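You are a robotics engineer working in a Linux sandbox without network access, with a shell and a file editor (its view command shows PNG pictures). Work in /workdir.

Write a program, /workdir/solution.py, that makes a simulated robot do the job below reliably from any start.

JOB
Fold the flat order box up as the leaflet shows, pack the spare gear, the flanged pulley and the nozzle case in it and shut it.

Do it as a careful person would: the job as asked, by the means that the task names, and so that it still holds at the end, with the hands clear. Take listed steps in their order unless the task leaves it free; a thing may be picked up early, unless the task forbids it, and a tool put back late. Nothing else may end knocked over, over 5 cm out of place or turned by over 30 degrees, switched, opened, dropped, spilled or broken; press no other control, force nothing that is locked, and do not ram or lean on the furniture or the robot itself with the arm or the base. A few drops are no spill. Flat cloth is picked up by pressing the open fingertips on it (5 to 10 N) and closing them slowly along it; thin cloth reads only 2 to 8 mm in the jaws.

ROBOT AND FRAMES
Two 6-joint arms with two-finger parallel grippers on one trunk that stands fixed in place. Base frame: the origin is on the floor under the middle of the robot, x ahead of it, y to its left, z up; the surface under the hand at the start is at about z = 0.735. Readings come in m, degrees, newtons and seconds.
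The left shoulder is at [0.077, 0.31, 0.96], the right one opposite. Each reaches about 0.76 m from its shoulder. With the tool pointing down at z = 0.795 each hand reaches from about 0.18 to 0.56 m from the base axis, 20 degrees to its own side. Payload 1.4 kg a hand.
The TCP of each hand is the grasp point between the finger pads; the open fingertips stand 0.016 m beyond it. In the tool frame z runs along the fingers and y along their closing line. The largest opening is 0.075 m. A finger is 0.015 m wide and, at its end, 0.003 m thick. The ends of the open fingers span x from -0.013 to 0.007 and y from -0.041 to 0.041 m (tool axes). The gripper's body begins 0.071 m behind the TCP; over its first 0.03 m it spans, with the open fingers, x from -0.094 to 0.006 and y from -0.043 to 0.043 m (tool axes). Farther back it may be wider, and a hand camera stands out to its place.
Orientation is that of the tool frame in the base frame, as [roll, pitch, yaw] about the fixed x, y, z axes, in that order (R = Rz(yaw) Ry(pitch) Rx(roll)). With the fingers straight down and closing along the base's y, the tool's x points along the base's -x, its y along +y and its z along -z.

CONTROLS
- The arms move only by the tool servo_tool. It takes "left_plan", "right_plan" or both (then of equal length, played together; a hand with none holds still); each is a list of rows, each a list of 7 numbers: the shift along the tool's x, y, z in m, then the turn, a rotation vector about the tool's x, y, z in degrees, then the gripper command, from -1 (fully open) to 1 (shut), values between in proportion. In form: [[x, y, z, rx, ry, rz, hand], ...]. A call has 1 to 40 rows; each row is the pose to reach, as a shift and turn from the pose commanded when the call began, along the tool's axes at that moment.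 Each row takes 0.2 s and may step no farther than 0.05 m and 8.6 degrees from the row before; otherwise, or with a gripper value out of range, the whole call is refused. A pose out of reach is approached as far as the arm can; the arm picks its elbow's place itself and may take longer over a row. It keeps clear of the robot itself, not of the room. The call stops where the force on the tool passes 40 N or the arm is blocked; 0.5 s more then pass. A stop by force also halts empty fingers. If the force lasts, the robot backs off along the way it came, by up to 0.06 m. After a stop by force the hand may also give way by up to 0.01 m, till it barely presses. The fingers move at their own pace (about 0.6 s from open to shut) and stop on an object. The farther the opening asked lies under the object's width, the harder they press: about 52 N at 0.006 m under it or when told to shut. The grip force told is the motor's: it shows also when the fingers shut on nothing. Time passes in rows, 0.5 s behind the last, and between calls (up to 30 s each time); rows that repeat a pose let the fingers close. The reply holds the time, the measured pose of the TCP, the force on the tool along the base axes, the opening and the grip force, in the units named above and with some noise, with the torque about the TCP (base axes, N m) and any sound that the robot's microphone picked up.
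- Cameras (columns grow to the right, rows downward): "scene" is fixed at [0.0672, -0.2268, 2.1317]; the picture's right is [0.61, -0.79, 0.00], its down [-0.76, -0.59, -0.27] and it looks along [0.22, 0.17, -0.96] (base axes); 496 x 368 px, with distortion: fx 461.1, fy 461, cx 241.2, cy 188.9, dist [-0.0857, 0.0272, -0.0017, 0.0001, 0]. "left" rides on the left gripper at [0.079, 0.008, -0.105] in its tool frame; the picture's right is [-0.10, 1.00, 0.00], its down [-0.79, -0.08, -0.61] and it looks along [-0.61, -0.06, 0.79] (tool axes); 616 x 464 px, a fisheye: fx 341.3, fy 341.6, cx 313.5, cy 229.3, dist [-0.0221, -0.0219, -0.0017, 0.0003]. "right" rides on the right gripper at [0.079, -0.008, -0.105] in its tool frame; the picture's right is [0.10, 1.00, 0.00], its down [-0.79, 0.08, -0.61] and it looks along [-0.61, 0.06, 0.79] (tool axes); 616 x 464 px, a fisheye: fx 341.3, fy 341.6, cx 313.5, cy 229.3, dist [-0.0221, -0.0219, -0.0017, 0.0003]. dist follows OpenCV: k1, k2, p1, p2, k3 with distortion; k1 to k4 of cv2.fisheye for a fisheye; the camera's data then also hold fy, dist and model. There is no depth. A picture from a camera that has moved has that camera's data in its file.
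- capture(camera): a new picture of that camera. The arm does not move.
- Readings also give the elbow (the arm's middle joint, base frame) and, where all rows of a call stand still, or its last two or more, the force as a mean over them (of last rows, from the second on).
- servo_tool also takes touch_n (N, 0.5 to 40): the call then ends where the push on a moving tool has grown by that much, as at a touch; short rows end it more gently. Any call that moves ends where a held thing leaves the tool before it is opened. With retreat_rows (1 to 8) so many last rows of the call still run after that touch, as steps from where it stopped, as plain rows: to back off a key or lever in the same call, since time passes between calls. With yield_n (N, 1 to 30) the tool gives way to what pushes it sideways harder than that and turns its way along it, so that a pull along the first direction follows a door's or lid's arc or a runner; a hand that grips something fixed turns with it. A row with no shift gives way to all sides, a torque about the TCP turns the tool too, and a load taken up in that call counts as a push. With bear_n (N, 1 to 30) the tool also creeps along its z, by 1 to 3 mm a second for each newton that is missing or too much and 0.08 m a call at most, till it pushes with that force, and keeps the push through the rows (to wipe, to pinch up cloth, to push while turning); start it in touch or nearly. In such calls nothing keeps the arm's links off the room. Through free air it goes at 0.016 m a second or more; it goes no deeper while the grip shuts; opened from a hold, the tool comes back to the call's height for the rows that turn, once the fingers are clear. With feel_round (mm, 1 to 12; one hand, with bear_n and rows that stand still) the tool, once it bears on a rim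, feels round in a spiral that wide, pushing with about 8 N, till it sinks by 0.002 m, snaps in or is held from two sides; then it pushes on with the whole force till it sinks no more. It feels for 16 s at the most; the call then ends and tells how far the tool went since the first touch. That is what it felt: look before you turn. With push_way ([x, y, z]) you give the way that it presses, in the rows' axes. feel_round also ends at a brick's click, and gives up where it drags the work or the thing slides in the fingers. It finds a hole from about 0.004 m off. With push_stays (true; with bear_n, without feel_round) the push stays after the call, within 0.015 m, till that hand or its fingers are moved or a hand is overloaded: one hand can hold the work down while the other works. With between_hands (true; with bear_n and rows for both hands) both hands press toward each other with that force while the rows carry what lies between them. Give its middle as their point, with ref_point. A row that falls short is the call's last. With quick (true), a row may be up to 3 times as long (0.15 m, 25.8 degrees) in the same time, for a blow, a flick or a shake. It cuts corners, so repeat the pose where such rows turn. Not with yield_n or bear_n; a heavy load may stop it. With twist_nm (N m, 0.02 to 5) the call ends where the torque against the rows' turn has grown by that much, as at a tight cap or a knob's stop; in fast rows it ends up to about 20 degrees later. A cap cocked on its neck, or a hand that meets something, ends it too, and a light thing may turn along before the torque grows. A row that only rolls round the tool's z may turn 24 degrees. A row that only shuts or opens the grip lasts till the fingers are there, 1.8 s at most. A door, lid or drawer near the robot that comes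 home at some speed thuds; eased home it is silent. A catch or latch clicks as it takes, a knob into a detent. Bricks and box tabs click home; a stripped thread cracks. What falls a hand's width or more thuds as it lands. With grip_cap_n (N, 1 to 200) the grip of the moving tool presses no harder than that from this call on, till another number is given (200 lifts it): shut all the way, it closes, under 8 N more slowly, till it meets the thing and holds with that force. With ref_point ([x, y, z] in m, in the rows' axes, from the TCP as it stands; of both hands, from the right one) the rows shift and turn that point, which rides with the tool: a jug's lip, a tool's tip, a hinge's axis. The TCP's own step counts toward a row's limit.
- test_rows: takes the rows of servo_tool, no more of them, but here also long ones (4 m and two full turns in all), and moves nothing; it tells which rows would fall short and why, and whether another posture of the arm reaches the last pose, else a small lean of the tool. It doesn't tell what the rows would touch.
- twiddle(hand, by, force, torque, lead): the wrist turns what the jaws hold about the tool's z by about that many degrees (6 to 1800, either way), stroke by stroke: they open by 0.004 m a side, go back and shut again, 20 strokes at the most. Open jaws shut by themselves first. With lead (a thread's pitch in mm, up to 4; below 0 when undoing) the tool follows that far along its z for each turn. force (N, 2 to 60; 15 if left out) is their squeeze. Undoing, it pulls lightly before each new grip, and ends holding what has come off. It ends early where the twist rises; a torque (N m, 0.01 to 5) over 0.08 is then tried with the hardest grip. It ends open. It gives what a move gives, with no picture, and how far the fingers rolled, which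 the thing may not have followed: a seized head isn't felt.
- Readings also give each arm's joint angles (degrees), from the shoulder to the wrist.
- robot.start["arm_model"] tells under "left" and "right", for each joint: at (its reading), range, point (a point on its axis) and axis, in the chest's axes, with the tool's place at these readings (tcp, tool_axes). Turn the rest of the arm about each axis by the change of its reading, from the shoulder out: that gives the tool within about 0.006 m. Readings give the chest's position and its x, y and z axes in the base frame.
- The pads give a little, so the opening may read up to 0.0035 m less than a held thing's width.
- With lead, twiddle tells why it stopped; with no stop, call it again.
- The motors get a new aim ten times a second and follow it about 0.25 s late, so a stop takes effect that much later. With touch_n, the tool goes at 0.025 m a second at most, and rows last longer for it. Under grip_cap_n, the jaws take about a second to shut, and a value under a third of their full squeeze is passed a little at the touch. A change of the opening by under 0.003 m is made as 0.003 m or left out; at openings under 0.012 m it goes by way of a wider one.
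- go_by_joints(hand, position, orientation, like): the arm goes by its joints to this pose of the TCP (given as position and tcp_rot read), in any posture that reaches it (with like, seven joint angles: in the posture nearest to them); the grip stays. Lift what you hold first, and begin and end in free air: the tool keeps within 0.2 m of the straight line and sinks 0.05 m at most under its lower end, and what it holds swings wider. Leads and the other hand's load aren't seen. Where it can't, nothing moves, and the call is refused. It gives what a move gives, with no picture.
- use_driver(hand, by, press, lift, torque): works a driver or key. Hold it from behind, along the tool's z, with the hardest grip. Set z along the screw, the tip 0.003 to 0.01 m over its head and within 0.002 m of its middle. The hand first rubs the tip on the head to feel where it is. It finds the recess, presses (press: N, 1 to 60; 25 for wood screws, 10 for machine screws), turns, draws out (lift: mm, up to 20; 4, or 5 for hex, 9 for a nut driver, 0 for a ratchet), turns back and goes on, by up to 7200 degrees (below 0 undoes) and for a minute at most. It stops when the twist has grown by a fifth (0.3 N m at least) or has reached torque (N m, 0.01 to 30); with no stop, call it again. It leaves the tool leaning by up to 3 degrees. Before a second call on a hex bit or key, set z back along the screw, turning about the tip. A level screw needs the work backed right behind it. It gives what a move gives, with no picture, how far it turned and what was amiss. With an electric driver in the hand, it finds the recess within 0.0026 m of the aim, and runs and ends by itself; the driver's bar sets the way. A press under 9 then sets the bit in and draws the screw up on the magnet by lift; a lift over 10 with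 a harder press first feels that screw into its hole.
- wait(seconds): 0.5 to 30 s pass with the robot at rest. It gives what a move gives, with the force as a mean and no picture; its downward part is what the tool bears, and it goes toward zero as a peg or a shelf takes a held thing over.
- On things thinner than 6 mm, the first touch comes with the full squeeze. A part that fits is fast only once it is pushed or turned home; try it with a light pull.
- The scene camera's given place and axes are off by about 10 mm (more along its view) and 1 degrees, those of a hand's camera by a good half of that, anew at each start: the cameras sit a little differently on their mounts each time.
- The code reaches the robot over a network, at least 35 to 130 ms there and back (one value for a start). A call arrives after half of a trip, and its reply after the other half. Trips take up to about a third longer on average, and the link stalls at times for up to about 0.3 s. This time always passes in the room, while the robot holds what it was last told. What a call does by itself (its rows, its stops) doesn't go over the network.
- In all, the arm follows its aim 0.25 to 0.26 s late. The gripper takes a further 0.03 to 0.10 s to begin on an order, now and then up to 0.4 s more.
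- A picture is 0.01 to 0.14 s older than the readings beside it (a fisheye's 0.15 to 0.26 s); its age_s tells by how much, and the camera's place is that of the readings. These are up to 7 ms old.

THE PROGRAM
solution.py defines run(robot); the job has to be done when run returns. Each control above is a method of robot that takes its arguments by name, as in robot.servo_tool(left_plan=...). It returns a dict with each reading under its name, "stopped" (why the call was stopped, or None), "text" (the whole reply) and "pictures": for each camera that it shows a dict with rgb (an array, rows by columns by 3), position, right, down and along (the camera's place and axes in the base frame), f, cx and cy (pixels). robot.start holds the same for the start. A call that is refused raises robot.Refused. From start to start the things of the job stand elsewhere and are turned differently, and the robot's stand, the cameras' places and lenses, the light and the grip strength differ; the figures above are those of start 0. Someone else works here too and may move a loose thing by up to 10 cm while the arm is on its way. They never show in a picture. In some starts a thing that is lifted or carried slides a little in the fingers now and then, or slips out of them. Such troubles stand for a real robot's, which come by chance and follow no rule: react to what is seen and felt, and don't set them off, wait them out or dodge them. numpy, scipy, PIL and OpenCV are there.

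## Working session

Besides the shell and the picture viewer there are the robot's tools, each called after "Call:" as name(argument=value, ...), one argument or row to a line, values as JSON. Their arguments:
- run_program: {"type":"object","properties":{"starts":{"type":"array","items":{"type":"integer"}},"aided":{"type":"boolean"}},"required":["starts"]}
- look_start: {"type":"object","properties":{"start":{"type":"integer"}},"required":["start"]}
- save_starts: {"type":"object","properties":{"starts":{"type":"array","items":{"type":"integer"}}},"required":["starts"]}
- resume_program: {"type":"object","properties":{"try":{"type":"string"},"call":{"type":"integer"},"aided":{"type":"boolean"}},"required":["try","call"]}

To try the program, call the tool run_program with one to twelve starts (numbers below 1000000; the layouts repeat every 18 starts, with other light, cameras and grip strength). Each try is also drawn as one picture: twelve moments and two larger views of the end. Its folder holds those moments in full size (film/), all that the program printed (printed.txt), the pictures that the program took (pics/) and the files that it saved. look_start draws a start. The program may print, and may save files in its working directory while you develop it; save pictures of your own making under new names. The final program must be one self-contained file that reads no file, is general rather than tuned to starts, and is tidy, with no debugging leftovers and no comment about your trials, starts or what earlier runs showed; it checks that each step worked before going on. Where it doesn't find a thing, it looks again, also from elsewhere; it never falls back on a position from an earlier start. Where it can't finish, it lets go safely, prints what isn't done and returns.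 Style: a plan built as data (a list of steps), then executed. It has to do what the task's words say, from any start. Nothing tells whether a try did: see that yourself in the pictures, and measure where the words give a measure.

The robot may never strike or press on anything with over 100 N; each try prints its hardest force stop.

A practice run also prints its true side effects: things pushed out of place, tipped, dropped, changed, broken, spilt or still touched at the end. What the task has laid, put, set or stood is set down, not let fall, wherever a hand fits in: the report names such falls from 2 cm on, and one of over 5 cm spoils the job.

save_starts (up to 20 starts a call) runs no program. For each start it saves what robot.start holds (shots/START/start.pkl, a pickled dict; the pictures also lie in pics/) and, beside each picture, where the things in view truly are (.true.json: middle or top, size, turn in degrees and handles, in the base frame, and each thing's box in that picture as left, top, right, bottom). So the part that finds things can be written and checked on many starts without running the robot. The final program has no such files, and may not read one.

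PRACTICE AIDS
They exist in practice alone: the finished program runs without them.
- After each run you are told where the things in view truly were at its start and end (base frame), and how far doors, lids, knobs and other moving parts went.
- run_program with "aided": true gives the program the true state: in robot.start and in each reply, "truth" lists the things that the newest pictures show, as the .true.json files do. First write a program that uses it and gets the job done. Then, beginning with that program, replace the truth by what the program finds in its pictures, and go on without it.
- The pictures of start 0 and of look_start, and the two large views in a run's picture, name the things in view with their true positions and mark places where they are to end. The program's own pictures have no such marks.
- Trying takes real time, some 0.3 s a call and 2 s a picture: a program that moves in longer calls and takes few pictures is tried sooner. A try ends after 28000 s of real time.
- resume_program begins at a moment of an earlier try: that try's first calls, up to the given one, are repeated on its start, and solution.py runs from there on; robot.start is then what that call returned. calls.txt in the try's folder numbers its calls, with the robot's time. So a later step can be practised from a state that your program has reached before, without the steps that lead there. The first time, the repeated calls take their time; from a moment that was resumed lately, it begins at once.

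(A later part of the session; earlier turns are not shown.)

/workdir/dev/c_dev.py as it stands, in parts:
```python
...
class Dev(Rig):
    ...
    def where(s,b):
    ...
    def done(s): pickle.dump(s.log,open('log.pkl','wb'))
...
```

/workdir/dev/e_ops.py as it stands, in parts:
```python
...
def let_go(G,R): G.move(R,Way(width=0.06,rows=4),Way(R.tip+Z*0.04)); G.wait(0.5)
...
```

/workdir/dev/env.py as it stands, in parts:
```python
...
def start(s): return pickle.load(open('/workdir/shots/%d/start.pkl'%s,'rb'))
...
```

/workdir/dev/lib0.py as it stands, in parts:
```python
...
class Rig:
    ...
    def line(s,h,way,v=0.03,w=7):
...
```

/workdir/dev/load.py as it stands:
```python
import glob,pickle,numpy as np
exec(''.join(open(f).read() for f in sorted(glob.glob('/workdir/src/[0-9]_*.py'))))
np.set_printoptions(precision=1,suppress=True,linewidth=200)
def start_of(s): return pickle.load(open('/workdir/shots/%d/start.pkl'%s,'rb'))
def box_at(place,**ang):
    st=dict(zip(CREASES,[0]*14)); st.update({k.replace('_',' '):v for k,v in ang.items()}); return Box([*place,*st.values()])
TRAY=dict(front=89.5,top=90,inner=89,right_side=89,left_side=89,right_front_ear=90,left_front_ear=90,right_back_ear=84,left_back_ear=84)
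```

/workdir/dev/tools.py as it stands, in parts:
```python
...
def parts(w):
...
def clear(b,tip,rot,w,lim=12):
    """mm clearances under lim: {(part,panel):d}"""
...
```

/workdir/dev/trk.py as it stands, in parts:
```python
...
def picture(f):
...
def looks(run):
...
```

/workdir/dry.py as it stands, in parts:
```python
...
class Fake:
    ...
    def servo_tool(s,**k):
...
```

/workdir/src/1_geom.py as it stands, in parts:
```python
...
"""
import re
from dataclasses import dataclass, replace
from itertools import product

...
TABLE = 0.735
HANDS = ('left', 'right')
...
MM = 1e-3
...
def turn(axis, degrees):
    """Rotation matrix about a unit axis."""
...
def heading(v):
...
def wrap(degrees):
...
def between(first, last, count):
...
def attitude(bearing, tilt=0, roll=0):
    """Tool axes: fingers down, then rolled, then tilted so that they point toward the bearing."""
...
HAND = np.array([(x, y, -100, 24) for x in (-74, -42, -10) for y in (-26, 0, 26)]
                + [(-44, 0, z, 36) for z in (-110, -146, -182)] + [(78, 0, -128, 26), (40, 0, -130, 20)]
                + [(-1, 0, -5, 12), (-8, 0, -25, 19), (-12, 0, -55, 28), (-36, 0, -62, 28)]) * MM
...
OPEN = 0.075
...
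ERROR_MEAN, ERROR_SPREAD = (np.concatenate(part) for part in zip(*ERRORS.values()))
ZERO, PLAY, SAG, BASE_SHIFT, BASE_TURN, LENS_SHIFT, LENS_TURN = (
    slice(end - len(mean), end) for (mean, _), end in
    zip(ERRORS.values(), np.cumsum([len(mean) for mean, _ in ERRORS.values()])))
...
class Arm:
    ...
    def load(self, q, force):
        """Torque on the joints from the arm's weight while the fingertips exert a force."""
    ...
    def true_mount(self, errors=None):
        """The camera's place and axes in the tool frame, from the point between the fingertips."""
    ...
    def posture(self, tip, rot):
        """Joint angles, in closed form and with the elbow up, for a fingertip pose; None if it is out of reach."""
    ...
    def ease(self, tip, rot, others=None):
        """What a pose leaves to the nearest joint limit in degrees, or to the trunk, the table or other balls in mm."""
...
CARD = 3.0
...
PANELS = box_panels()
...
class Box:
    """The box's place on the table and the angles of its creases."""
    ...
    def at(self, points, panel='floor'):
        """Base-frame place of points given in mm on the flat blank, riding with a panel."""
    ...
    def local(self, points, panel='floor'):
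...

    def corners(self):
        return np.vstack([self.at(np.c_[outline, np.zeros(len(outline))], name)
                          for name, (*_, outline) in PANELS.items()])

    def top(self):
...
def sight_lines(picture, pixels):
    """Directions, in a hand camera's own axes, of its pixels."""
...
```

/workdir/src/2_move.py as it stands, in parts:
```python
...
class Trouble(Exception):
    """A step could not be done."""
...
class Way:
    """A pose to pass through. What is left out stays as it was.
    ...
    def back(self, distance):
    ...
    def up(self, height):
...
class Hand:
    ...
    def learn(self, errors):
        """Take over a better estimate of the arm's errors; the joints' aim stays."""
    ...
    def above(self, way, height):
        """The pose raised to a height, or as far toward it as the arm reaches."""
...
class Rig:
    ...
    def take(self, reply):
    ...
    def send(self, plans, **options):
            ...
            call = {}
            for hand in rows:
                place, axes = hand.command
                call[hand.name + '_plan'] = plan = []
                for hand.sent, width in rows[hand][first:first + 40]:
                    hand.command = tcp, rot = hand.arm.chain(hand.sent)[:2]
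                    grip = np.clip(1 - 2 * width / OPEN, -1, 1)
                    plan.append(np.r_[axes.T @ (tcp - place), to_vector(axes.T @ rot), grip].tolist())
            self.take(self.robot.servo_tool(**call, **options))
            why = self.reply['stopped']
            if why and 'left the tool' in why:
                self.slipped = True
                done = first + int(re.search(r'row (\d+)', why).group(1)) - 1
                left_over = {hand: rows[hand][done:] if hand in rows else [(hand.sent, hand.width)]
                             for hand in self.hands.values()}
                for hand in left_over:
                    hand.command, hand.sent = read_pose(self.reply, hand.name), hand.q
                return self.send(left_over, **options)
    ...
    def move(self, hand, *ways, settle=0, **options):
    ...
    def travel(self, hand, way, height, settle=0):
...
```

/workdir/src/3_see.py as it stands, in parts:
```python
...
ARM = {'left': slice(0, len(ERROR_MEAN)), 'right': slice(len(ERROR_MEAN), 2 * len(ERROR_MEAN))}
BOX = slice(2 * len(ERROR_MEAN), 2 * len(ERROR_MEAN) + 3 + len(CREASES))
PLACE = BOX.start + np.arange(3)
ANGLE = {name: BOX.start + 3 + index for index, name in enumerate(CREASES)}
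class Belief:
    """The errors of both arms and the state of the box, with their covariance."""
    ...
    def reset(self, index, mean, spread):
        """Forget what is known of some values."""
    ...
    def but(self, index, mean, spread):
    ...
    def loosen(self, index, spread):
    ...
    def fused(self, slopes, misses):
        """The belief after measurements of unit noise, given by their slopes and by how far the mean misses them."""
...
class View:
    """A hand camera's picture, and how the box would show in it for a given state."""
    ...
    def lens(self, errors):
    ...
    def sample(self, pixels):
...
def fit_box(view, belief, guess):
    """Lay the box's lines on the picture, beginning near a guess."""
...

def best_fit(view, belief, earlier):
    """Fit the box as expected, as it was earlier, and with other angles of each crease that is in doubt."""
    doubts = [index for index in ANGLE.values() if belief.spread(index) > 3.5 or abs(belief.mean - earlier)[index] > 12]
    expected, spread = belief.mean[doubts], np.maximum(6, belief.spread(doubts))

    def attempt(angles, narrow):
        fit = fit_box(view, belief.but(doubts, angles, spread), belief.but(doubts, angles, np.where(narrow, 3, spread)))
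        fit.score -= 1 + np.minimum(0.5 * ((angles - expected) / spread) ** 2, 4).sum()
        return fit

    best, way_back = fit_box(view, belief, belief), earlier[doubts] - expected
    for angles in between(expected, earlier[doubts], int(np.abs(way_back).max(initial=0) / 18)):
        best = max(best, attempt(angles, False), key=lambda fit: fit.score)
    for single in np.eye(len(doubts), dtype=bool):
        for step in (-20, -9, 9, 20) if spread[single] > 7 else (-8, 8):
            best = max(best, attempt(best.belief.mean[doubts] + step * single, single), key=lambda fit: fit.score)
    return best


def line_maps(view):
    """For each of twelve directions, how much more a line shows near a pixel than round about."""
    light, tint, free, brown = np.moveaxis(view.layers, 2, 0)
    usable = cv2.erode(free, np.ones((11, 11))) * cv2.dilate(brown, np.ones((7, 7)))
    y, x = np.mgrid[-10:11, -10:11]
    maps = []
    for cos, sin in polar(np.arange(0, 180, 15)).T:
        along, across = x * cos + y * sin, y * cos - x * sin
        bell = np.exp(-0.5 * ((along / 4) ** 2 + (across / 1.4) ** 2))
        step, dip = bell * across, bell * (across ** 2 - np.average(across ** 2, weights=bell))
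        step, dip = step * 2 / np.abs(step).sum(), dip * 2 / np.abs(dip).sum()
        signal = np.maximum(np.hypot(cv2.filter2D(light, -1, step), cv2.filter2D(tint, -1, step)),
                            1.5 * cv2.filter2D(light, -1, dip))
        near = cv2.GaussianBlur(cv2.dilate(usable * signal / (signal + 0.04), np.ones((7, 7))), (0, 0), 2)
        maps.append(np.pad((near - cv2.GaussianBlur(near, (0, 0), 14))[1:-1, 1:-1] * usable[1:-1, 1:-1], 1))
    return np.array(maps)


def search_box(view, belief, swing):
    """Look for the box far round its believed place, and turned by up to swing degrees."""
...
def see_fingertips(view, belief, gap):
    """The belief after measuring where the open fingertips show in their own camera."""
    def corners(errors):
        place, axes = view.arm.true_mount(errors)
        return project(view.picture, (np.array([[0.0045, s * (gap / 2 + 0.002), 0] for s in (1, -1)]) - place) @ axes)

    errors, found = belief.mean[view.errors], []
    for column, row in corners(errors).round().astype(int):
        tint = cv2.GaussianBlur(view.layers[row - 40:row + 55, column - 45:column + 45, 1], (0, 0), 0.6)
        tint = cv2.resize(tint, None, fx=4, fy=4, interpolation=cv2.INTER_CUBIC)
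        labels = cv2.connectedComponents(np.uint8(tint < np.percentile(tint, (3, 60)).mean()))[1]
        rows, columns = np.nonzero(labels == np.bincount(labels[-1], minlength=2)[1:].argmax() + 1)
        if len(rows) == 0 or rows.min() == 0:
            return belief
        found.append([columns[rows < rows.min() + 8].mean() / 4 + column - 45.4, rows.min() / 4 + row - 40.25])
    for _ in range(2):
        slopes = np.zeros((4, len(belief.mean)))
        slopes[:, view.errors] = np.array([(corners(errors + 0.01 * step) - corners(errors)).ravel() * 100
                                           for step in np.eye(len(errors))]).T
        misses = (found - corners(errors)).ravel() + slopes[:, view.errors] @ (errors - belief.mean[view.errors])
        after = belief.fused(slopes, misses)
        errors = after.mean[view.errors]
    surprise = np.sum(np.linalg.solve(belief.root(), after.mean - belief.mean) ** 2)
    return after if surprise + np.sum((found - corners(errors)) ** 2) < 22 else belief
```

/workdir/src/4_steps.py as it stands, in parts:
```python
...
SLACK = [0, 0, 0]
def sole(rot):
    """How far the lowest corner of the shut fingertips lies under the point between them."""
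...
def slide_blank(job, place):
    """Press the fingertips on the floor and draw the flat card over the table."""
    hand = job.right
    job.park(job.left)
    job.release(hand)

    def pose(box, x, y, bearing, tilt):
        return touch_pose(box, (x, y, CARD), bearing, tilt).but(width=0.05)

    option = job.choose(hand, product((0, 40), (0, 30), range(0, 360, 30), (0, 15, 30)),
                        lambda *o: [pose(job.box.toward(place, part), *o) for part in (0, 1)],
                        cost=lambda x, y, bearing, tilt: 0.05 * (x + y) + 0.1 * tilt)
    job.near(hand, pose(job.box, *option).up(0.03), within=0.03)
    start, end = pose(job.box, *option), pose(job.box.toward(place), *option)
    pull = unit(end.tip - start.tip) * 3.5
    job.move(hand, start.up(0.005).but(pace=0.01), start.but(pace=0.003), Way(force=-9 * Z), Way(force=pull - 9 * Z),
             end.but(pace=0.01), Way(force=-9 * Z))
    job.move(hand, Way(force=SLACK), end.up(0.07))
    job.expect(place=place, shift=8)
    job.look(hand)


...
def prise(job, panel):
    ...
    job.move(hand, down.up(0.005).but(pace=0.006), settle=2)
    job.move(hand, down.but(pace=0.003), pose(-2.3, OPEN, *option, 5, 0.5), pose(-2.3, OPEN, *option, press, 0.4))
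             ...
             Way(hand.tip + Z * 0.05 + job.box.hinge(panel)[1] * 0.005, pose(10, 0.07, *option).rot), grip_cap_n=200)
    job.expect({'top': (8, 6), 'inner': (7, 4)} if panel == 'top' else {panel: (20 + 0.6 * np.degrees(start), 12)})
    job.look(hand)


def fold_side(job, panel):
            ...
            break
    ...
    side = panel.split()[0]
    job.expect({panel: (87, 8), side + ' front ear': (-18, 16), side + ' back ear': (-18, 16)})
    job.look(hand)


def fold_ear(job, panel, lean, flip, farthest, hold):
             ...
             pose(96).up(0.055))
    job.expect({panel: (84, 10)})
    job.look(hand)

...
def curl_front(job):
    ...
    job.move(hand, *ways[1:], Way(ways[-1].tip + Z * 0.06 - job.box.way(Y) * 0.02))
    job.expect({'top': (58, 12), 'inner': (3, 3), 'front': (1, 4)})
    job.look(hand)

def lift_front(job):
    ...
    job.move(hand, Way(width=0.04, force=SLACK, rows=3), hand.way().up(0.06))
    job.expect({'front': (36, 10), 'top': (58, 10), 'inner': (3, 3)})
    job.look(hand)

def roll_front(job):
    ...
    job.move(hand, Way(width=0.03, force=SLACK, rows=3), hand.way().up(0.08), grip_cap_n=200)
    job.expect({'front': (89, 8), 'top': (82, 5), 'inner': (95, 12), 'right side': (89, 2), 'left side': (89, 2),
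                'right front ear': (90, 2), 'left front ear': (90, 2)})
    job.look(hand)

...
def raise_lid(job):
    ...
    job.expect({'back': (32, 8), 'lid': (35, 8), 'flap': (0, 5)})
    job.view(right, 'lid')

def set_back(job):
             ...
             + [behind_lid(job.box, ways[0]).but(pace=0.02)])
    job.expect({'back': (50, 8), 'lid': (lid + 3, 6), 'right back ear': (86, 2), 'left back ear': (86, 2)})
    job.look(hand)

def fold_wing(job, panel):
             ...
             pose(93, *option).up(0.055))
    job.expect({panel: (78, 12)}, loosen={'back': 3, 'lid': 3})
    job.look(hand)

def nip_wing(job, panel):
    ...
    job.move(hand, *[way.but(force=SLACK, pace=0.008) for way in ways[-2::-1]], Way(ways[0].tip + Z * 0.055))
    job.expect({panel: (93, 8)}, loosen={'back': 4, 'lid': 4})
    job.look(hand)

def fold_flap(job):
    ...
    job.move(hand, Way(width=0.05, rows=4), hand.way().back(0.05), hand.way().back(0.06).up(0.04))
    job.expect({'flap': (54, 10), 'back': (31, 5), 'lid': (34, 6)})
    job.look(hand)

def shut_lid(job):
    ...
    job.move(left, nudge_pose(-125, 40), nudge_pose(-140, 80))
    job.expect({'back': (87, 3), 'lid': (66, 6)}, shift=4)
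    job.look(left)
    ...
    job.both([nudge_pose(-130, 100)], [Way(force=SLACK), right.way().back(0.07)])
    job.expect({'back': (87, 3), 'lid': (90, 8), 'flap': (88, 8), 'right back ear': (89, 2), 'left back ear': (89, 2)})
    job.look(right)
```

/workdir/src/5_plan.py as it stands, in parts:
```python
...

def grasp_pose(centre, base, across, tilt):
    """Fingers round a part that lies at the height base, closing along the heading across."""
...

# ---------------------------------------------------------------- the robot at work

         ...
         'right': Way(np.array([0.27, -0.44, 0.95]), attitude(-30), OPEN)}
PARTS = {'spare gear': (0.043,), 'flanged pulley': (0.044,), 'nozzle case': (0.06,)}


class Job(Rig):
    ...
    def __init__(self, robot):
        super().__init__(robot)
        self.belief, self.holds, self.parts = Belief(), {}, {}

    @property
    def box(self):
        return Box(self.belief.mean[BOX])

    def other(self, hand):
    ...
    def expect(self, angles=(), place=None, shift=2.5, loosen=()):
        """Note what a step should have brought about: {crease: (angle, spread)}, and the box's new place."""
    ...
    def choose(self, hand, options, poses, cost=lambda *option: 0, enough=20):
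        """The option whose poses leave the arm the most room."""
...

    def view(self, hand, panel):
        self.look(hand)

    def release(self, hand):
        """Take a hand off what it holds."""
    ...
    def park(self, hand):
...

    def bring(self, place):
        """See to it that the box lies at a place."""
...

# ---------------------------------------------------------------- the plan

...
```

```bash
cd /workdir; cat > /tmp/t9.py <<'E'
exec(open('/workdir/dev/trk.py').read())
np.set_printoptions(precision=2)
ims=[]; plot=np.full((700,700,3),255,np.uint8)
def add(rgb,box,col):
    l,t,r,b=[int(round(x)) for x in box]; L=np.log(cv2.GaussianBlur(rgb.astype(np.float32),(0,0),1)+4); u,v=L[...,0]-L[...,1],L[...,2]-L[...,1]
    br=(u-v>0.36)&(u>0)&(u<0.6); u0,v0=np.median(u[br]),np.median(v[br]); l=max(l,0);t=max(t,0)
    for a,c in zip(u[t:b,l:r].ravel()[::5]-u0,v[t:b,l:r].ravel()[::5]-v0): cv2.circle(plot,(int(350+a*150),int(400-c*150)),0,col)
    return u0,v0
for S in range(18):
  for h in HANDS:
    j=json.load(open(glob.glob('/workdir/shots/%d/pics/*%s.true.json'%(S,h))[0])); j=j.get('things',j) if isinstance(j,dict) else j; rgb=start_of(S)['pictures'][h]['rgb']
    for t in j:
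        if t['name'] in PARTS:
            k=[k for k in t if 'box' in k or 'pix' in k][0]; w=add(rgb,t[k],{'s':(200,0,200),'f':(160,160,0),'n':(0,100,255)}[t['name'][0]])
            if S==0 and h=='left': print(t)
    print(np.array(w),end='')
for k in range(-2,3): cv2.line(plot,(350+k*150,0),(350+k*150,700),(0,0,0)); cv2.line(plot,(0,400+k*150),(700,400+k*150),(0,0,0))
L=looks(75); ims=[cv2.resize(picture(l['file'])['rgb'][::-1,::-1,::-1],None,fx=.754,fy=.754) for l in L if l['name'][3:6] in('340','348','368','377')]
cv2.imwrite('/workdir/m0.png',np.hstack([plot,np.vstack([np.hstack(ims[:2]),np.hstack(ims[2:])])[:700]]))
E
python3 /tmp/t9.py
```

```text
{'name': 'spare gear', 'centre': [0.43, 0.135, 0.754], 'size': [0.043, 0.043, 0.016], 'yaw': -77.0, 'tilt': 0, 'foot_top_z': [0.746, 0.762], 'box': [106, 217, 134, 247]}
{'name': 'flanged pulley', 'centre': [0.511, 0.154, 0.754], 'size': [0.044, 0.044, 0.017], 'yaw': -77.0, 'tilt': 0, 'foot_top_z': [0.746, 0.763], 'box': [132, 259, 161, 287]}Traceback (most recent call last):
  File "/tmp/t9.py", line 14, in <module>
    k=[k for k in t if 'box' in k or 'pix' in k][0]; w=add(rgb,t[k],{'s':(200,0,200),'f':(160,160,0),'n':(0,100,255)}[t['name'][0]])
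      ~~~~~~~~~~~~~~~~~~~~~~~~~~~~~~~~~~~~~~~~~~^^^
IndexError: list index out of range
```

View /workdir/m0.png

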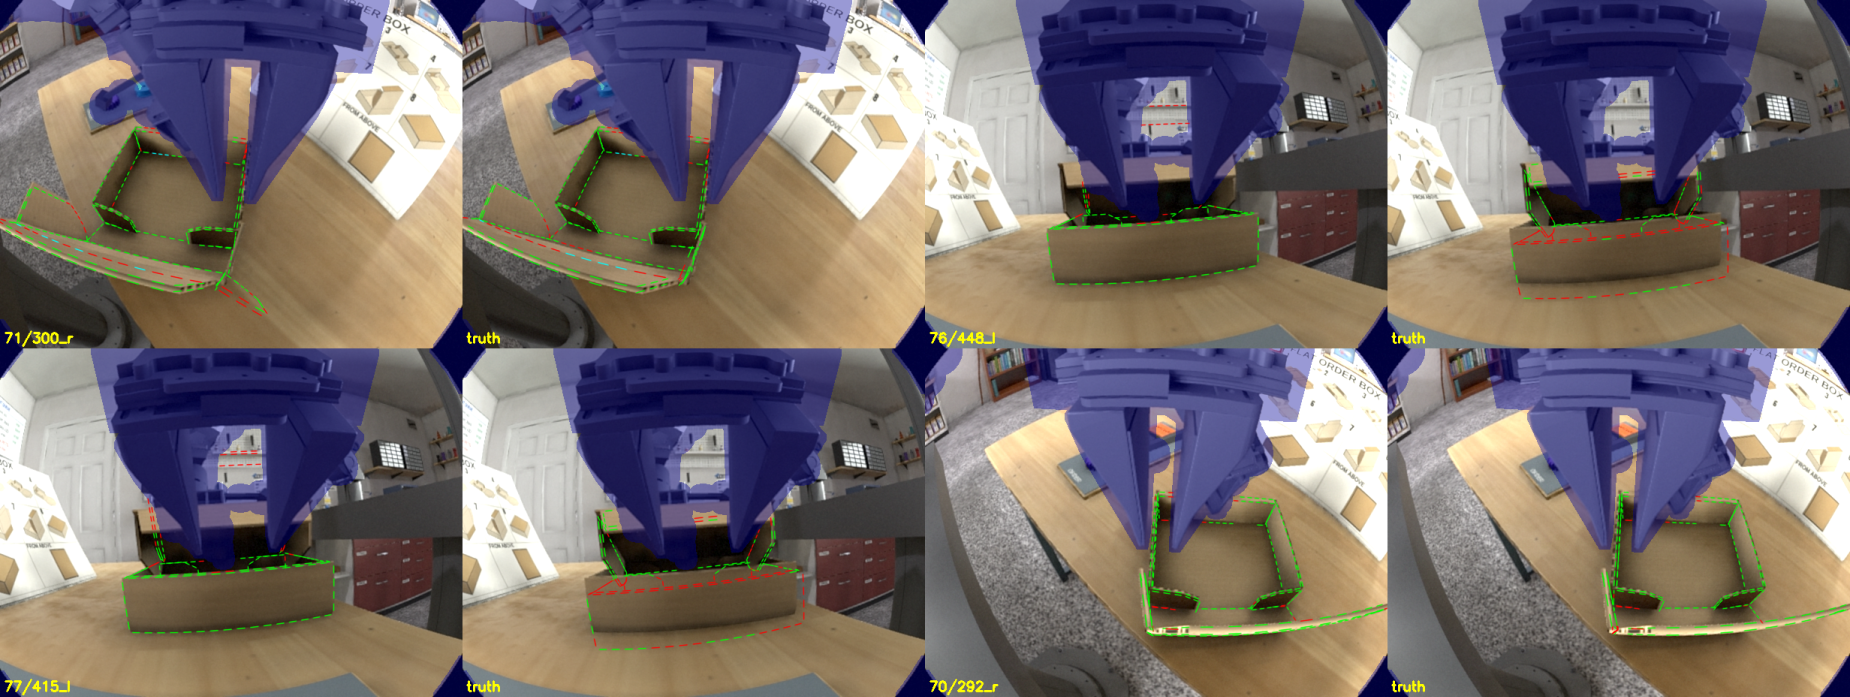

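```bash
cd /workdir; sed -i "s/if t\['name'\] in PARTS:/if t['name'] in PARTS and 'box' in t:/; s/            if S==0 and h=='left': print(t)//" /tmp/t9.py; python3 /tmp/t9.py && echo OK
```

```text
[ 0.29 -0.47][ 0.27 -0.45][ 0.24 -0.4 ][ 0.22 -0.38][ 0.2  -0.35][ 0.21 -0.35][ 0.27 -0.45][ 0.25 -0.45][ 0.22 -0.39][ 0.27 -0.4 ][ 0.23 -0.35][ 0.19 -0.31][ 0.14 -0.43][ 0.22 -0.42][ 0.18 -0.34][ 0.19 -0.35][ 0.2  -0.37][ 0.22 -0.35][ 0.24 -0.4 ][ 0.23 -0.37][ 0.21 -0.37][ 0.19 -0.34][ 0.19 -0.38][ 0.13 -0.31][ 0.24 -0.34][ 0.17 -0.3 ][ 0.24 -0.45][ 0.27 -0.45][ 0.2  -0.38][ 0.2  -0.37][ 0.15 -0.29][ 0.25 -0.33][ 0.19 -0.41][ 0.2  -0.42][ 0.18 -0.38][ 0.21 -0.37]OK
```

View /workdir/m0.png

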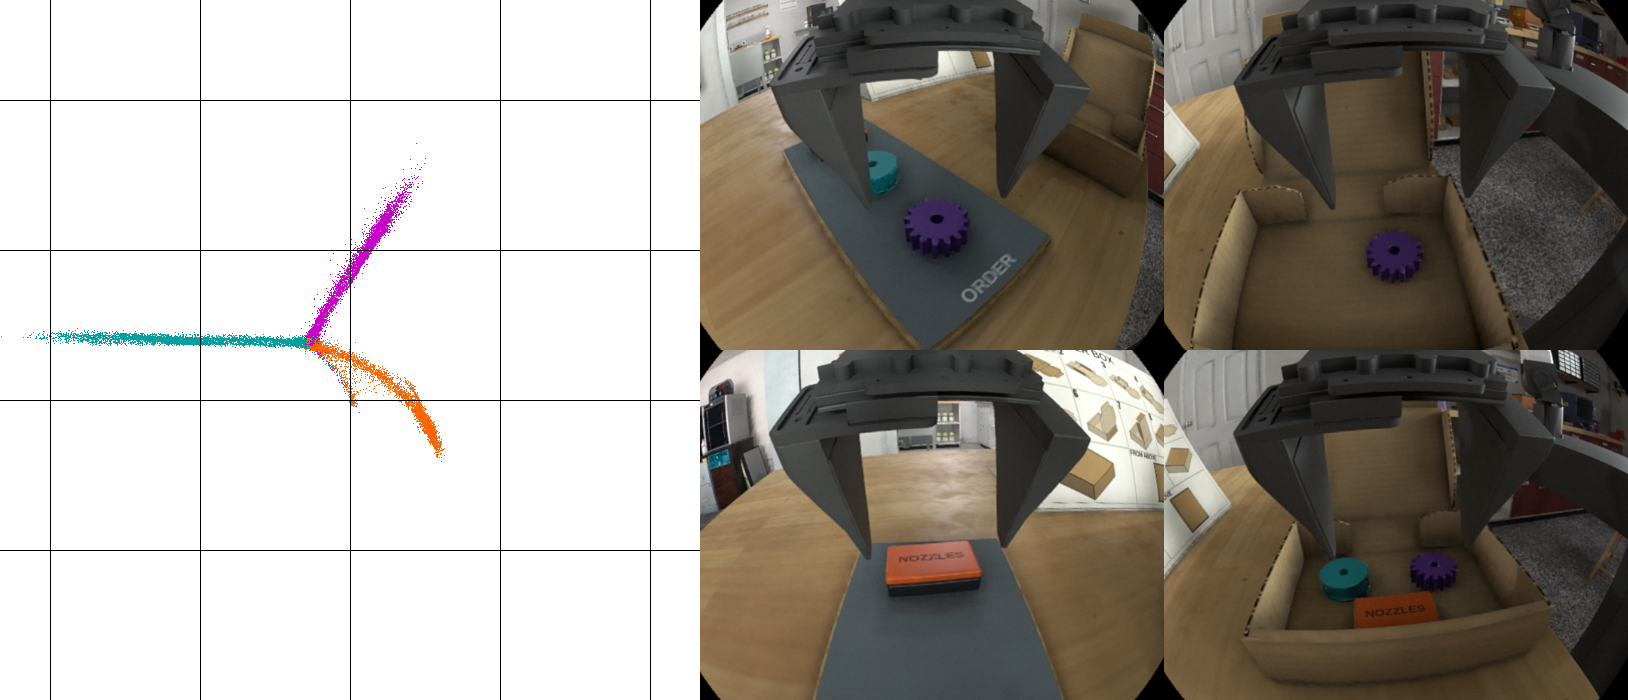

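```bash
cd /workdir; python3 - <<'E'
s=open('src/3_see.py').read()
a=s.index("def best_fit"); b=s.index("def line_maps")
s=s[:a]+'''def best_fit(view, belief, earlier):
    """Fit the box as expected, shifted, as it was earlier, and with other angles of each crease that is in doubt."""
    doubts = [index for index in ANGLE.values() if belief.spread(index) > 3.5]
    expected, spread = belief.mean[doubts], np.maximum(6, belief.spread(doubts))

    def attempt(best, prior, guess, cost):
        fit = fit_box(view, prior, guess)
        return replace(fit, score=fit.score - cost) if fit.score - cost > best.score else best

    def bend(best, angles, narrow):
        return attempt(best, belief.but(doubts, angles, spread), belief.but(doubts, angles, np.where(narrow, 3.5, spread)),
                       1 + np.minimum(0.5 * ((angles - expected) / spread) ** 2, 4).sum())

    best = fit_box(view, belief, belief)
    for angles in between(expected, earlier[doubts], int(np.abs(earlier[doubts] - expected).max(initial=0) / 15)):
        best = bend(best, angles, False)
    for single, index in zip(np.eye(len(doubts), dtype=bool), doubts):
        for angle in range(-20, 121, 14) if belief.spread(index) > 7 else belief.mean[index] + np.array([-8, 8]):
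            best = bend(best, np.where(single, angle, best.belief.mean[doubts]), single)
    shifted = belief.but(doubts, best.belief.mean[doubts], spread)
    shifted.loosen(PLACE, [12, 12, 4])
    return attempt(best, shifted, shifted, 6)


def doubt_left(view, belief, way, creases):
    """How unsure the angles of some creases would stay after a look from a pose, a slanting view counting most."""
    place, axes = view.arm.true_mount()
    lines = view.lines(Box(belief.mean[BOX]), way.tip + way.rot @ place, way.rot @ axes)
    index = [ANGLE[name] for name in creases]
    slopes = lines.slopes / np.hypot(0.8, 0.5 * lines.scale)[:, None]
    slopes[:, index] /= np.hypot(1, np.linalg.norm(slopes[:, index], axis=1, keepdims=True) / 0.5)
    after = belief.fused(slopes * np.sqrt(lines.weight / 3)[:, None], np.zeros(len(slopes)))
    return np.log(after.spread(index) + 0.3).mean()


'''+s[b:]
s+='''

# ---------------------------------------------------------------- the parts

@dataclass
class Part:
    """A part's length and width, the height of the middle of its coloured body, and a test for its colour."""
    length: float
    width: float
    height: float
    colour: object


@dataclass
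class Sighting:
    """The point under the middle of a part, and the heading of its longer side."""
    foot: np.ndarray
    yaw: float


PARTS = {
    'spare gear': Part(0.043, 0.043, 0.009, lambda red, blue: (blue > 0.3) & (red > 0.02)),
    'flanged pulley': Part(0.044, 0.044, 0.009, lambda red, blue: (red < -0.4) & (blue > -0.25)),
    'nozzle case': Part(0.06, 0.038, 0.013, lambda red, blue: (red > 0.52) & (blue < -0.1)),
}
BOARD = 0.011


def see_part(view, part):
    """Where a part lies on the table, the board or the box's floor, if the picture shows it."""
    red, green, blue = np.moveaxis(np.log(cv2.GaussianBlur(view.picture['rgb'].astype(np.float32), (0, 0), 1) + 4), 2, 0)
    mask = cv2.morphologyEx(np.uint8(part.colour(red - green, blue - green) & view.free), cv2.MORPH_OPEN, np.ones((3, 3)))
    outlines = cv2.findContours(cv2.morphologyEx(mask, cv2.MORPH_CLOSE, np.ones((7, 7))), cv2.RETR_EXTERNAL,
                                cv2.CHAIN_APPROX_NONE)[0]
    eye, axes = view.lens(view.arm.errors)
    for outline in sorted(outlines, key=cv2.contourArea, reverse=True)[:6]:
        rays = sight_lines(view.picture, outline[:, 0]) @ axes.T
        rim = outline[:, 0] + 0.5 * (outline[:, 0] - outline[:, 0].mean(0))
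        free, brown = view.sample(rim[:, None])[:, 0, 2:].T
        base = TABLE + (CARD * MM / 2 if free @ brown > 0.7 * free.sum() else BOARD)
        if rays[:, 2].max() < -0.3:
            points = eye + rays * (base + part.height - eye[2]) / rays[:, 2:]
            centre, sides, angle = cv2.minAreaRect(np.float32(points[:, :2]))
            if 0.25 < np.prod(sides) / part.length / part.width < 2.3 and 0.27 < centre[0] < 0.68 and abs(centre[1]) < 0.6:
                return Sighting(np.r_[centre, base], angle + 90 * (sides[1] > sides[0]))
    return None
'''
open('src/3_see.py','w').write(s)

s=open('src/2_move.py').read()
s=s.replace('''            self.take(self.robot.servo_tool(**call, **options))
''','''            self.take(self.robot.servo_tool(**call, **options))
''')
open('src/2_move.py','w').write(s)

s=open('src/4_steps.py').read()
def rep(a,b,n=1):
    global s
    assert s.count(a)==n,(a,s.count(a)); s=s.replace(a,b)
rep('''(20 + 0.6 * np.degrees(start), 12)})
    job.look(hand)''','''(20 + 0.6 * np.degrees(start), 12)})
    job.glance(hand, panel)''')
rep('''side + ' back ear': (-18, 16)})
    job.look(hand)''','''side + ' back ear': (-14, 6)})
    job.glance(hand, panel, side + ' front ear', side + ' back ear')''')
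rep("side + ' front ear': (-18, 16)","side + ' front ear': (-14, 6)")
rep('''    job.expect({panel: (84, 10)})
    job.look(hand)''','''    job.expect({panel: (84, 10)}, loosen={side: 2})
    job.glance(hand, panel, side)''')
rep(''''front': (1, 4)})
    job.look(hand)''',''''front': (0.5, 1.5)})
    job.glance(hand, 'top')''')
rep('''    job.expect({'front': (36, 10), 'top': (58, 10), 'inner': (3, 3)})
    job.look(hand)''','''    job.expect({'front': (36, 10), 'top': (50, 10), 'inner': (2, 2)})
    job.glance(hand, 'front', 'top')''')
rep('''    job.expect({'front': (89, 8), 'top': (82, 5), 'inner': (95, 12), 'right side': (89, 2), 'left side': (89, 2),
                'right front ear': (90, 2), 'left front ear': (90, 2)})
    job.look(hand)''','''    job.expect({'front': (89, 8), 'top': (82, 5), 'inner': (95, 12), 'right side': (88, 3), 'left side': (88, 3),
                'right front ear': (89, 4), 'left front ear': (89, 4)})
    job.glance(hand, 'front', 'inner')''')
rep("    job.view(right, 'lid')","    job.glance(right, 'back', 'lid')")
rep(''''left back ear': (86, 2)})
    job.look(hand)''',''''left back ear': (86, 2)})
    job.glance(hand, 'back', 'lid')''')
rep('''loosen={'back': 3, 'lid': 3})
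    job.look(hand)''','''loosen={'back': 3, 'lid': 3})
    job.glance(hand, panel)''')
rep('''loosen={'back': 4, 'lid': 4})
    job.look(hand)''','''loosen={'back': 3, 'lid': 3})
    job.glance(hand, panel)''')
rep(''''lid': (34, 6)})
    job.look(hand)''',''''lid': (34, 6)})
    job.glance(hand, 'lid', 'flap')''')
rep('''    job.expect({'back': (87, 3), 'lid': (90, 8), 'flap': (88, 8), 'right back ear': (89, 2), 'left back ear': (89, 2)})
    job.look(right)''','''    job.expect({'back': (87, 5), 'lid': (91, 8), 'flap': (88, 5)})
    job.glance(left, 'back', 'lid')''')
rep("job.expect({'back': (87, 3), 'lid': (66, 6)}, shift=4)","job.expect({'back': (87, 3), 'lid': (66, 6), 'right back ear': (89, 1), 'left back ear': (89, 1)}, shift=4)")
rep("job.expect({'top': (8, 6), 'inner': (7, 4)} if","job.expect({'top': (12, 6), 'inner': (2, 2)} if")
rep("job.expect({'top': (58, 12), 'inner': (3, 3), ","job.expect({'top': (58, 12), 'inner': (2, 2), ")
rep('''    job.expect(place=place, shift=8)
    job.look(hand)''','''    job.expect(place=place, shift=8)
    job.look(hand)''')
open('src/4_steps.py','w').write(s)

s=open('src/5_plan.py').read()
a=s.index("def grasp_pose"); b=s.index("# ---------------------------------------------------------------- the robot at work")
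s=s[:a]+'''def grasp_pose(foot, across, tilt):
    """Fingers round a part that stands on a point, closing along the heading across."""
    rot = attitude(across - 90, tilt)
    return Way(foot + Z * 0.009 + rot[:, 2] * (0.007 - sole(rot)) / -rot[2, 2], rot)


def pack(job, name, spot):
    """Pick a part up with the left hand and set it down on a spot of the box's floor."""
    hand, part, height = job.left, PARTS[name], TABLE + 0.085
    job.park(job.right)
    job.release(hand)
    seen, oblong = job.find(name), part.length > 1.2 * part.width

    def goal(turned, tilt):
        return grasp_pose(job.box.at([*spot, CARD]), job.box.yaw + turned, tilt)

    def check_hold():
        if hand.gap < 0.012:
            raise Trouble('the %s is not in the fingers' % name)

    grips = seen.yaw + np.array([0, 180]) if oblong else heading(seen.foot - hand.arm.points[0]) + np.array([70, 90, 110])
    grip, tilt, turned = job.choose(
        hand, product(grips, range(0, 35, 5), (0, 180) if oblong else (160, 180, 200)),
        lambda grip, tilt, turned: [way.up(lift) for lift in (0, 0.08)
                                    for way in (grasp_pose(seen.foot, grip, tilt), goal(turned, tilt))],
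        cost=lambda grip, tilt, turned: 0.1 * tilt + bool(turned % 180), enough=12)
    job.travel(hand, grasp_pose(seen.foot, grip, tilt).back(0.04).but(width=OPEN), height, settle=1)
    first, seen = seen, job.spot(hand, name)
    if seen is None or np.linalg.norm(seen.foot - first.foot) > 0.03:
        raise Trouble('the %s has moved' % name)
    grip += oblong * wrap(2 * (seen.yaw - grip)) / 2
    job.move(hand, grasp_pose(seen.foot, grip, tilt).back(0.025), settle=1)
    job.move(hand, grasp_pose(seen.foot, grip, tilt).but(pace=0.008), Way(width=0, rows=4))
    check_hold()
    job.holds[hand] = 'part'
    job.travel(hand, goal(turned, tilt).back(0.075), height)
    check_hold()
    job.look(hand)
    job.move(hand, goal(turned, tilt).back(0.025), settle=2)
    job.move(hand, goal(turned, tilt).but(pace=0.006), Way(force=-3 * Z, rows=2))
    job.move(hand, Way(width=min(OPEN, hand.gap + 0.014), force=SLACK, rows=3))
    del job.holds[hand]
    job.move(hand, hand.way().back(0.03), hand.way().back(0.03).up(0.05).but(width=OPEN))
    job.expect()
    job.spot(hand, name)


'''+s[b:]
s=s.replace("PARTS = {'spare gear': (0.043,), 'flanged pulley': (0.044,), 'nozzle case': (0.06,)}\n",'''VANTAGES = (0, 10, 0), (0, 15, 70), (0, 15, -70), (50, 25, -50), (-50, 25, 50), (0, 30, 0)
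TABLE_SPOTS = np.array([(x, y, TABLE) for x in (0.42, 0.54) for y in (-0.36, -0.18, 0, 0.18, 0.36)])
''')
a=s.index("        self.belief, self.holds, self.parts ="); b=s.index("    @property")
s=s[:a]+'''        self.belief, self.holds, self.parts = Belief(), {}, {}
        self.belief.reset(PLACE, [*self.right.tip[:2] / MM + [100, 0], 180], [100, 100, 100])
        self.earlier, self.pictures, self.gauged = self.belief.mean, dict(robot.start['pictures']), set()

'''+s[b:]
a=s.index("    def view(self, hand, panel):"); b=s.index("    def release(self")
s=s[:a]+'''    def adopt(self, belief):
        self.belief = belief
        for hand in self.hands.values():
            hand.learn(belief.mean[ARM[hand.name]].copy())

    def capture(self, hand):
        """A new picture. The joints' play is unknown again, and the bent creases may have crept."""
        self.pictures[hand.name] = self.robot.capture(camera=hand.name)['pictures'][hand.name]
        self.belief.reset(np.arange(BOX.stop)[ARM[hand.name]][PLAY], 0, ERROR_SPREAD[PLAY])
        for index in ANGLE.values():
            self.belief.loosen(index, 1 if abs(self.belief.mean[index]) > 8 else 0.1)
        return self.view(hand)

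    def view(self, hand):
        return View(self.pictures[hand.name], hand, self.other(hand))

    def look(self, hand):
        """Bring what is known up to date with a picture."""
        fit = best_fit(self.capture(hand), self.belief, self.earlier)
        if fit.lines > 20:
            if fit.share < 0.7:
                raise Trouble('the box does not look as expected')
            self.adopt(fit.belief)

    def aimed(self, hand, point, rot, distance):
        """A pose that points at a point from a distance, or from farther off if the hand needs that to clear the box."""
        lowest = ((HAND[:, :3] @ rot.T)[:, 2] - HAND[:, 3]).min()
        rise = max(self.box.top(), Box(self.earlier[BOX]).top()) + 0.02 - lowest - point[2]
        return Way(point - rot[:, 2] * max(distance, rise / max(0.3, -rot[2, 2])), rot)

    def glance(self, hand, *creases):
        """Look from a pose near by that shows the angles of some creases well."""
        view, middle = self.view(hand), self.box.middle(creases[0])
        rots = [turn(axis, lean) @ hand.rot for axis in (X, Y) for lean in (-40, -20, 20, 40)] + [hand.rot]
        ways = [self.aimed(hand, middle + [*shift, 0], rot, 0.07) for rot in rots if rot[2, 2] < -0.6
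                for shift in product((-0.05, 0, 0.05), repeat=2)]
        ways = [way for way in ways if hand.arm.ease(way.tip, way.rot, view.balls) > 10]
        if ways:
            self.travel(hand, min(ways, key=lambda way: doubt_left(view, self.belief, way, creases)
                                  + 0.002 * np.abs(hand.arm.posture(way.tip, way.rot) - hand.q).max()),
                        self.box.top() + 0.03)
        self.look(hand)

    def tour(self, hand, points, vantages, distance):
        """Take a hand to one pose after another from which its camera takes in points on the table."""
        self.park(self.other(hand))
        self.holds.pop(hand, None)
        for point, (aside, tilt, roll) in product(points, vantages):
            way = self.aimed(hand, point, attitude(heading(point - hand.arm.points[0]) + aside, tilt, roll), distance)
            if hand.arm.ease(way.tip, way.rot, self.view(hand).balls) > 8:
                self.travel(hand, way.but(width=OPEN), way.tip[2])
                yield self.capture(hand)

    def survey(self, hand, swing):
        """Find the box from high above, wherever it lies."""
        spots = sorted(TABLE_SPOTS, key=lambda spot: np.linalg.norm(spot - self.box.origin))
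        for view in self.tour(hand, [self.box.origin] + spots[:4], VANTAGES[::5], 0.19):
            self.gauge(hand, view)
            found = search_box(view, self.belief, swing).belief.mean[PLACE]
            moved = np.any(np.abs(found - self.belief.mean[PLACE]) > 3 * self.belief.spread(PLACE) + [8, 8, 3])
            fit = best_fit(view, self.belief.but(PLACE, found, [20, 20, 6]), self.earlier)
            if fit.share > 0.78 and fit.lines > 50:
                return self.adopt(fit.belief)
        raise Trouble('the box is not to be seen')

    def gauge(self, hand, view):
        """Measure where a hand's fingertips lie for its camera, if that is still to be done."""
        belief = None if hand.name in self.gauged else see_fingertips(view, self.belief, hand.gap)
        if belief:
            self.gauged.add(hand.name)
            self.adopt(belief)

    def spot(self, hand, name):
        """Look for a part from where the hand is."""
        self.look(hand)
        self.parts[name] = see_part(self.view(hand), PARTS[name])
        return self.parts[name]

    def find(self, name):
        """Look for a part until it shows, beginning over the box or where the part was seen last."""
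        last = self.parts.get(name) or see_part(self.view(self.left), PARTS[name])
        first = self.box.origin + Y * 0.22 if last is None else last.foot
        spots = sorted(TABLE_SPOTS, key=lambda spot: np.linalg.norm(spot - first))
        for view in self.tour(self.left, [first, self.box.origin] + spots, VANTAGES[::5], 0.14):
            self.parts[name] = see_part(view, PARTS[name])
            if self.parts[name]:
                return self.parts[name]
        raise Trouble('the %s is not to be seen' % name)

'''+s[b:]
s=s.replace('''            moved = np.any(np.abs(found - self.belief.mean[PLACE]) > 3 * self.belief.spread(PLACE) + [8, 8, 3])
''','')
a=s.index("    def bring(self")
s=s[:a]+'''    def let_go(self):
        """Whatever has happened, set down what is carried, open the fingers and draw both hands back."""
        for hand in self.hands.values():
            held = self.holds.pop(hand, None)
            if held == 'part' and hand.gap > 0.012:
                with suppress(Trouble):
                    self.move(hand, hand.way().up(TABLE + 0.008 - hand.tip[2]).but(pace=0.006), touch_n=6)
            with suppress(Trouble):
                self.move(hand, Way(width=min(OPEN, hand.gap + 0.02), force=SLACK, rows=4))
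            with suppress(Trouble):
                if hand.tip[2] < self.box.top() + 0.02:
                    self.move(hand, hand.way().back(0.04))
            with suppress(Trouble):
                self.move(hand, hand.above(hand.way(), self.box.top() + 0.04), grip_cap_n=200)

    def recover(self, creases):
        """Let go and find out afresh how the box lies."""
        self.let_go()
        self.expect(loosen={name: 10 for name in creases})
        self.survey(self.right, 45)

'''+s[a:]
a=s.index("# ---------------------------------------------------------------- the plan")
s=s[:a]+'''def find_box(job):
    """Find the flat box, and let each arm learn its errors by looking at it in several postures."""
    for hand in job.right, job.left:
        job.survey(hand, 180 if hand is job.right else 12)
        for view in job.tour(hand, [job.box.origin], VANTAGES[1:5], 0.11):
            job.gauge(hand, view)
            fit = best_fit(view, job.belief, job.earlier)
            if fit.share > 0.78:
                job.adopt(fit.belief)


# ---------------------------------------------------------------- the plan

@dataclass
class Step:
    """What to do and where the box has to lie for it; the step is repeated until a measure is as large as wanted.

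    When the tries are used up, the least measure still lets the work go on.
    """
    name: str
    place: tuple
    action: object
    args: tuple
    measure: object
    wanted: float = 1
    least: float = 1
    tries: int = 3


@dataclass
class Bend:
    """The summed angles of some creases, as a measure."""
    creases: tuple

    def __call__(self, job):
        return sum(job.box.angle[name] for name in self.creases)


def bend(*creases):
    return Bend(creases)


def packed(name):
    return lambda job: bool(job.parts.get(name)) and np.all(np.abs(job.box.local(job.parts[name].foot)[:2]) < [72, 58])


NEAR, ASKEW, SQUARE, WINGS, FACING = (462, -180), (440, -185, 140), (400, -156, 195), (450, -120, 133), (395, -100, 174)
HOLD_LEFT, HOLD_RIGHT = ((-60, -160, CARD), 50, 45), ((68, -160, CARD), 75, 48, 45)

PLAN = [
    Step('find the box', None, find_box, (), lambda job: len(job.gauged), 2, 2),
    Step('start the right side', NEAR, prise, ('right side',), bend('right side'), 29, 25, 6),
    Step('start the left side', ASKEW, prise, ('left side',), bend('left side'), 29, 20, 6),
    Step('fold the left side up', SQUARE, fold_side, ('left side',), bend('left side'), 84, 78),
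    Step('fold the right side up', SQUARE, fold_side, ('right side',), bend('right side'), 84, 78),
    Step('fold the right front ear in', SQUARE, fold_ear, ('right front ear', 0, -1, 158, HOLD_LEFT),
         bend('right front ear'), 77, 65),
    Step('fold the right back ear in', SQUARE, fold_ear, ('right back ear', 0, 1, 160, HOLD_LEFT),
         bend('right back ear'), 81, 70),
    Step('fold the left back ear in', SQUARE, fold_ear, ('left back ear', -5, 1, 156, HOLD_LEFT),
         bend('left back ear'), 81, 70),
    Step('fold the left front ear in', SQUARE, fold_ear, ('left front ear', -7, -1, 152, HOLD_RIGHT),
         bend('left front ear'), 75, 65),
    Step('start the inner wall', SQUARE, prise, ('top',), bend('top', 'inner'), 9, 6, 4),
    Step('curl the inner wall up', SQUARE, curl_front, (), bend('top', 'inner'), 48, 38),
    Step('lift the front wall', SQUARE, lift_front, (), bend('front'), 27, 18),
    Step('roll the front wall over the ears', SQUARE, roll_front, (), bend('top', 'inner'), 160, 150, 4),
    Step('press the tabs home', SQUARE, seat_tabs, (), lambda job: job.clicks, 2, 2),
    Step('raise the back wall and the lid', SQUARE, raise_lid, (), bend('back', 'lid'), 50, 45),
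    Step('fold the right wing in', WINGS, fold_wing, ('right wing',), bend('right wing'), 62, 55),
    Step('fold the left wing in', WINGS, fold_wing, ('left wing',), bend('left wing'), 62, 55),
    Step('set the left wing', WINGS, nip_wing, ('left wing',), bend('left wing'), 88, 80),
    Step('set the right wing', WINGS, nip_wing, ('right wing',), bend('right wing'), 88, 80),
    Step('fold the flap', FACING, fold_flap, (), bend('flap'), 44, 30),
    Step('pack the spare gear', FACING, pack, ('spare gear', (42, 27)), packed('spare gear'), tries=5),
    Step('pack the flanged pulley', FACING, pack, ('flanged pulley', (-42, 27)), packed('flanged pulley'), tries=5),
    Step('pack the nozzle case', FACING, pack, ('nozzle case', (0, -24)), packed('nozzle case'), tries=5),
    Step('stand the back wall up', FACING, set_back, (), bend('back'), 41, 30, 2),
    Step('shut the lid', FACING, shut_lid, (), bend('back', 'lid'), 174, 174, 4),
]


def perform(job, step):
    """Try a step until it has worked; a mishap costs half a try."""
    job.earlier, tries = job.belief.mean.copy(), 0
    while step.measure(job) < step.wanted and tries < step.tries:
        try:
            if step.place:
                job.bring(step.place)
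            step.action(job, *step.args)
            tries += 1
        except Trouble:
            job.recover(getattr(step.measure, 'creases', ()))
            tries += 0.5
    return step.measure(job) >= step.least


def work(job, plan):
    for index, step in enumerate(plan):
        if not perform(job, step):
            return plan[index:]
    job.park(job.left)
    job.park(job.right)
    return []
'''
open('src/5_plan.py','w').write(s)
s=open('src/1_geom.py').read()
s=s.replace("import re\n","import re\nfrom contextlib import suppress\n")
s=s.replace('''    def corners(self):''','''    def middle(self, panel):
        return self.at([*np.mean(PANELS[panel][3], 0), CARD / 2], panel)

    def corners(self):''')
open('src/1_geom.py','w').write(s)
s=open('src/3_see.py').read()
s=s.replace('''show in their own camera."""''','''show in their own camera; None if they are not clear."""''')
s=s.replace('''rows.min() == 0:
            return belief''','''rows.min() == 0:
            return None''').replace("** 2) < 22 else belief","** 2) < 22 else None")
open('src/3_see.py','w').write(s)
E
cat dry.py
```

```text
import sys,pickle,json,os,numpy as np
os.makedirs('/tmp/dry',exist_ok=True); os.chdir('/tmp/dry')
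N={'__name__':'__main__'}; exec(open('/workdir/solution.py').read(),N)
from scipy.spatial.transform import Rotation
S=int(sys.argv[1]) if len(sys.argv)>1 else 3
T={}; exec(open('/workdir/dev/tools.py').read(),T)
class Fake:
    class Refused(Exception): pass
    def __init__(s):
        s.start=pickle.load(open('/workdir/shots/%d/start.pkl'%S,'rb')); s.start['truth']=sum((json.load(open('/workdir/shots/%d/pics/000_%s.true.json'%(S,c)))['things'] for c in('scene','left','right')),[])
        s.r=dict(s.start); s.r['text']='time'; s.r.pop('truth'); s.arm={h:N['Arm'](s.start,h) for h in N['HANDS']}; s.n=0
    def servo_tool(s,**k):
        s.r=dict(s.r); s.n+=1; near=99; bad=None; s.r['text']='time'
        for h in N['HANDS']:
            pl=k.get(h+'_plan')
            if not pl: continue
            p,R=N['read_pose'](s.r,h); q=np.array(s.r[h+'_joint angles'])[N['JOINTS']]
            for row in pl:
                o='left' if h=='right' else 'right'; ap=T['apart'](*sum(([q,0.04] if x==h else [np.array(s.r[o+'_joint angles'])[N['JOINTS']],s.r[o+'_gripper_width']] for x in('left','right')),[])); near=min(near,ap)
                row=np.array(row); p2=p+R@row[:3]; R2=R@N['from_vector'](row[3:6]); q,m=s.arm[h].solve(p2,R2,q)
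                if m>1e-3 or (q<s.arm[h].low).any() or (q>s.arm[h].high).any(): bad=(h,(p2*1e3).round(),q.round())
            s.r[h+'_position']=p2; s.r[h+'_tcp_rot']=Rotation.from_matrix(R2).as_euler('xyz',degrees=True); s.r[h+'_joint angles']=np.insert(q,2,0); s.r[h+'_gripper_width']=max(0.009 if h=='left' else 0.003,(1-row[6])/2*0.075)
        if near<24: N['say']('   ** call',s.n,'apart %d'%near)
        if bad: N['say']('   ** out of reach',*bad)
        return s.r
    def capture(s,camera): return dict(s.r,pictures=s.start['pictures'])
    def wait(s,seconds): return s.r
N['OPT'].update(dry=True,cheat=True,resume=None,verbose=False)
def watch(f):
    def g(job,hand,way,height,settle=0):
        rows=hand.route(way,height); worst={}; b=job.box
        for q,w,_ in rows:
            t,R=hand.arm.true_pose(q)
            for k,d in T['clear'](b,t,R,max(w,0.001),8).items():
                if k[1]!='table': worst[k]=min(worst.get(k,99),d)
        if worst: N['say']('   ** travel',hand.name[0],{'%s/%s'%k:round(d) for k,d in worst.items()})
        job.send({hand:hand.commands(rows)}); job.settle(hand,settle)
    return g
N['Rig'].travel=watch(N['Rig'].travel)
if len(sys.argv)>2: exec(sys.argv[2],N)
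old=N['seat_tabs']
def seat(job): job.clicks=2; old(job)
for st in N['PLAN']:
    if st.action is old: st.action=seat
r=Fake(); N['run'](r); print('dry run: calls',r.n)
out=''
for l in open('log.txt'): out+=('\n'+l.split('(')[0][:30] if l[0]!=' ' and l[0].isdigit() else ' '+l.strip())
print(out)
```

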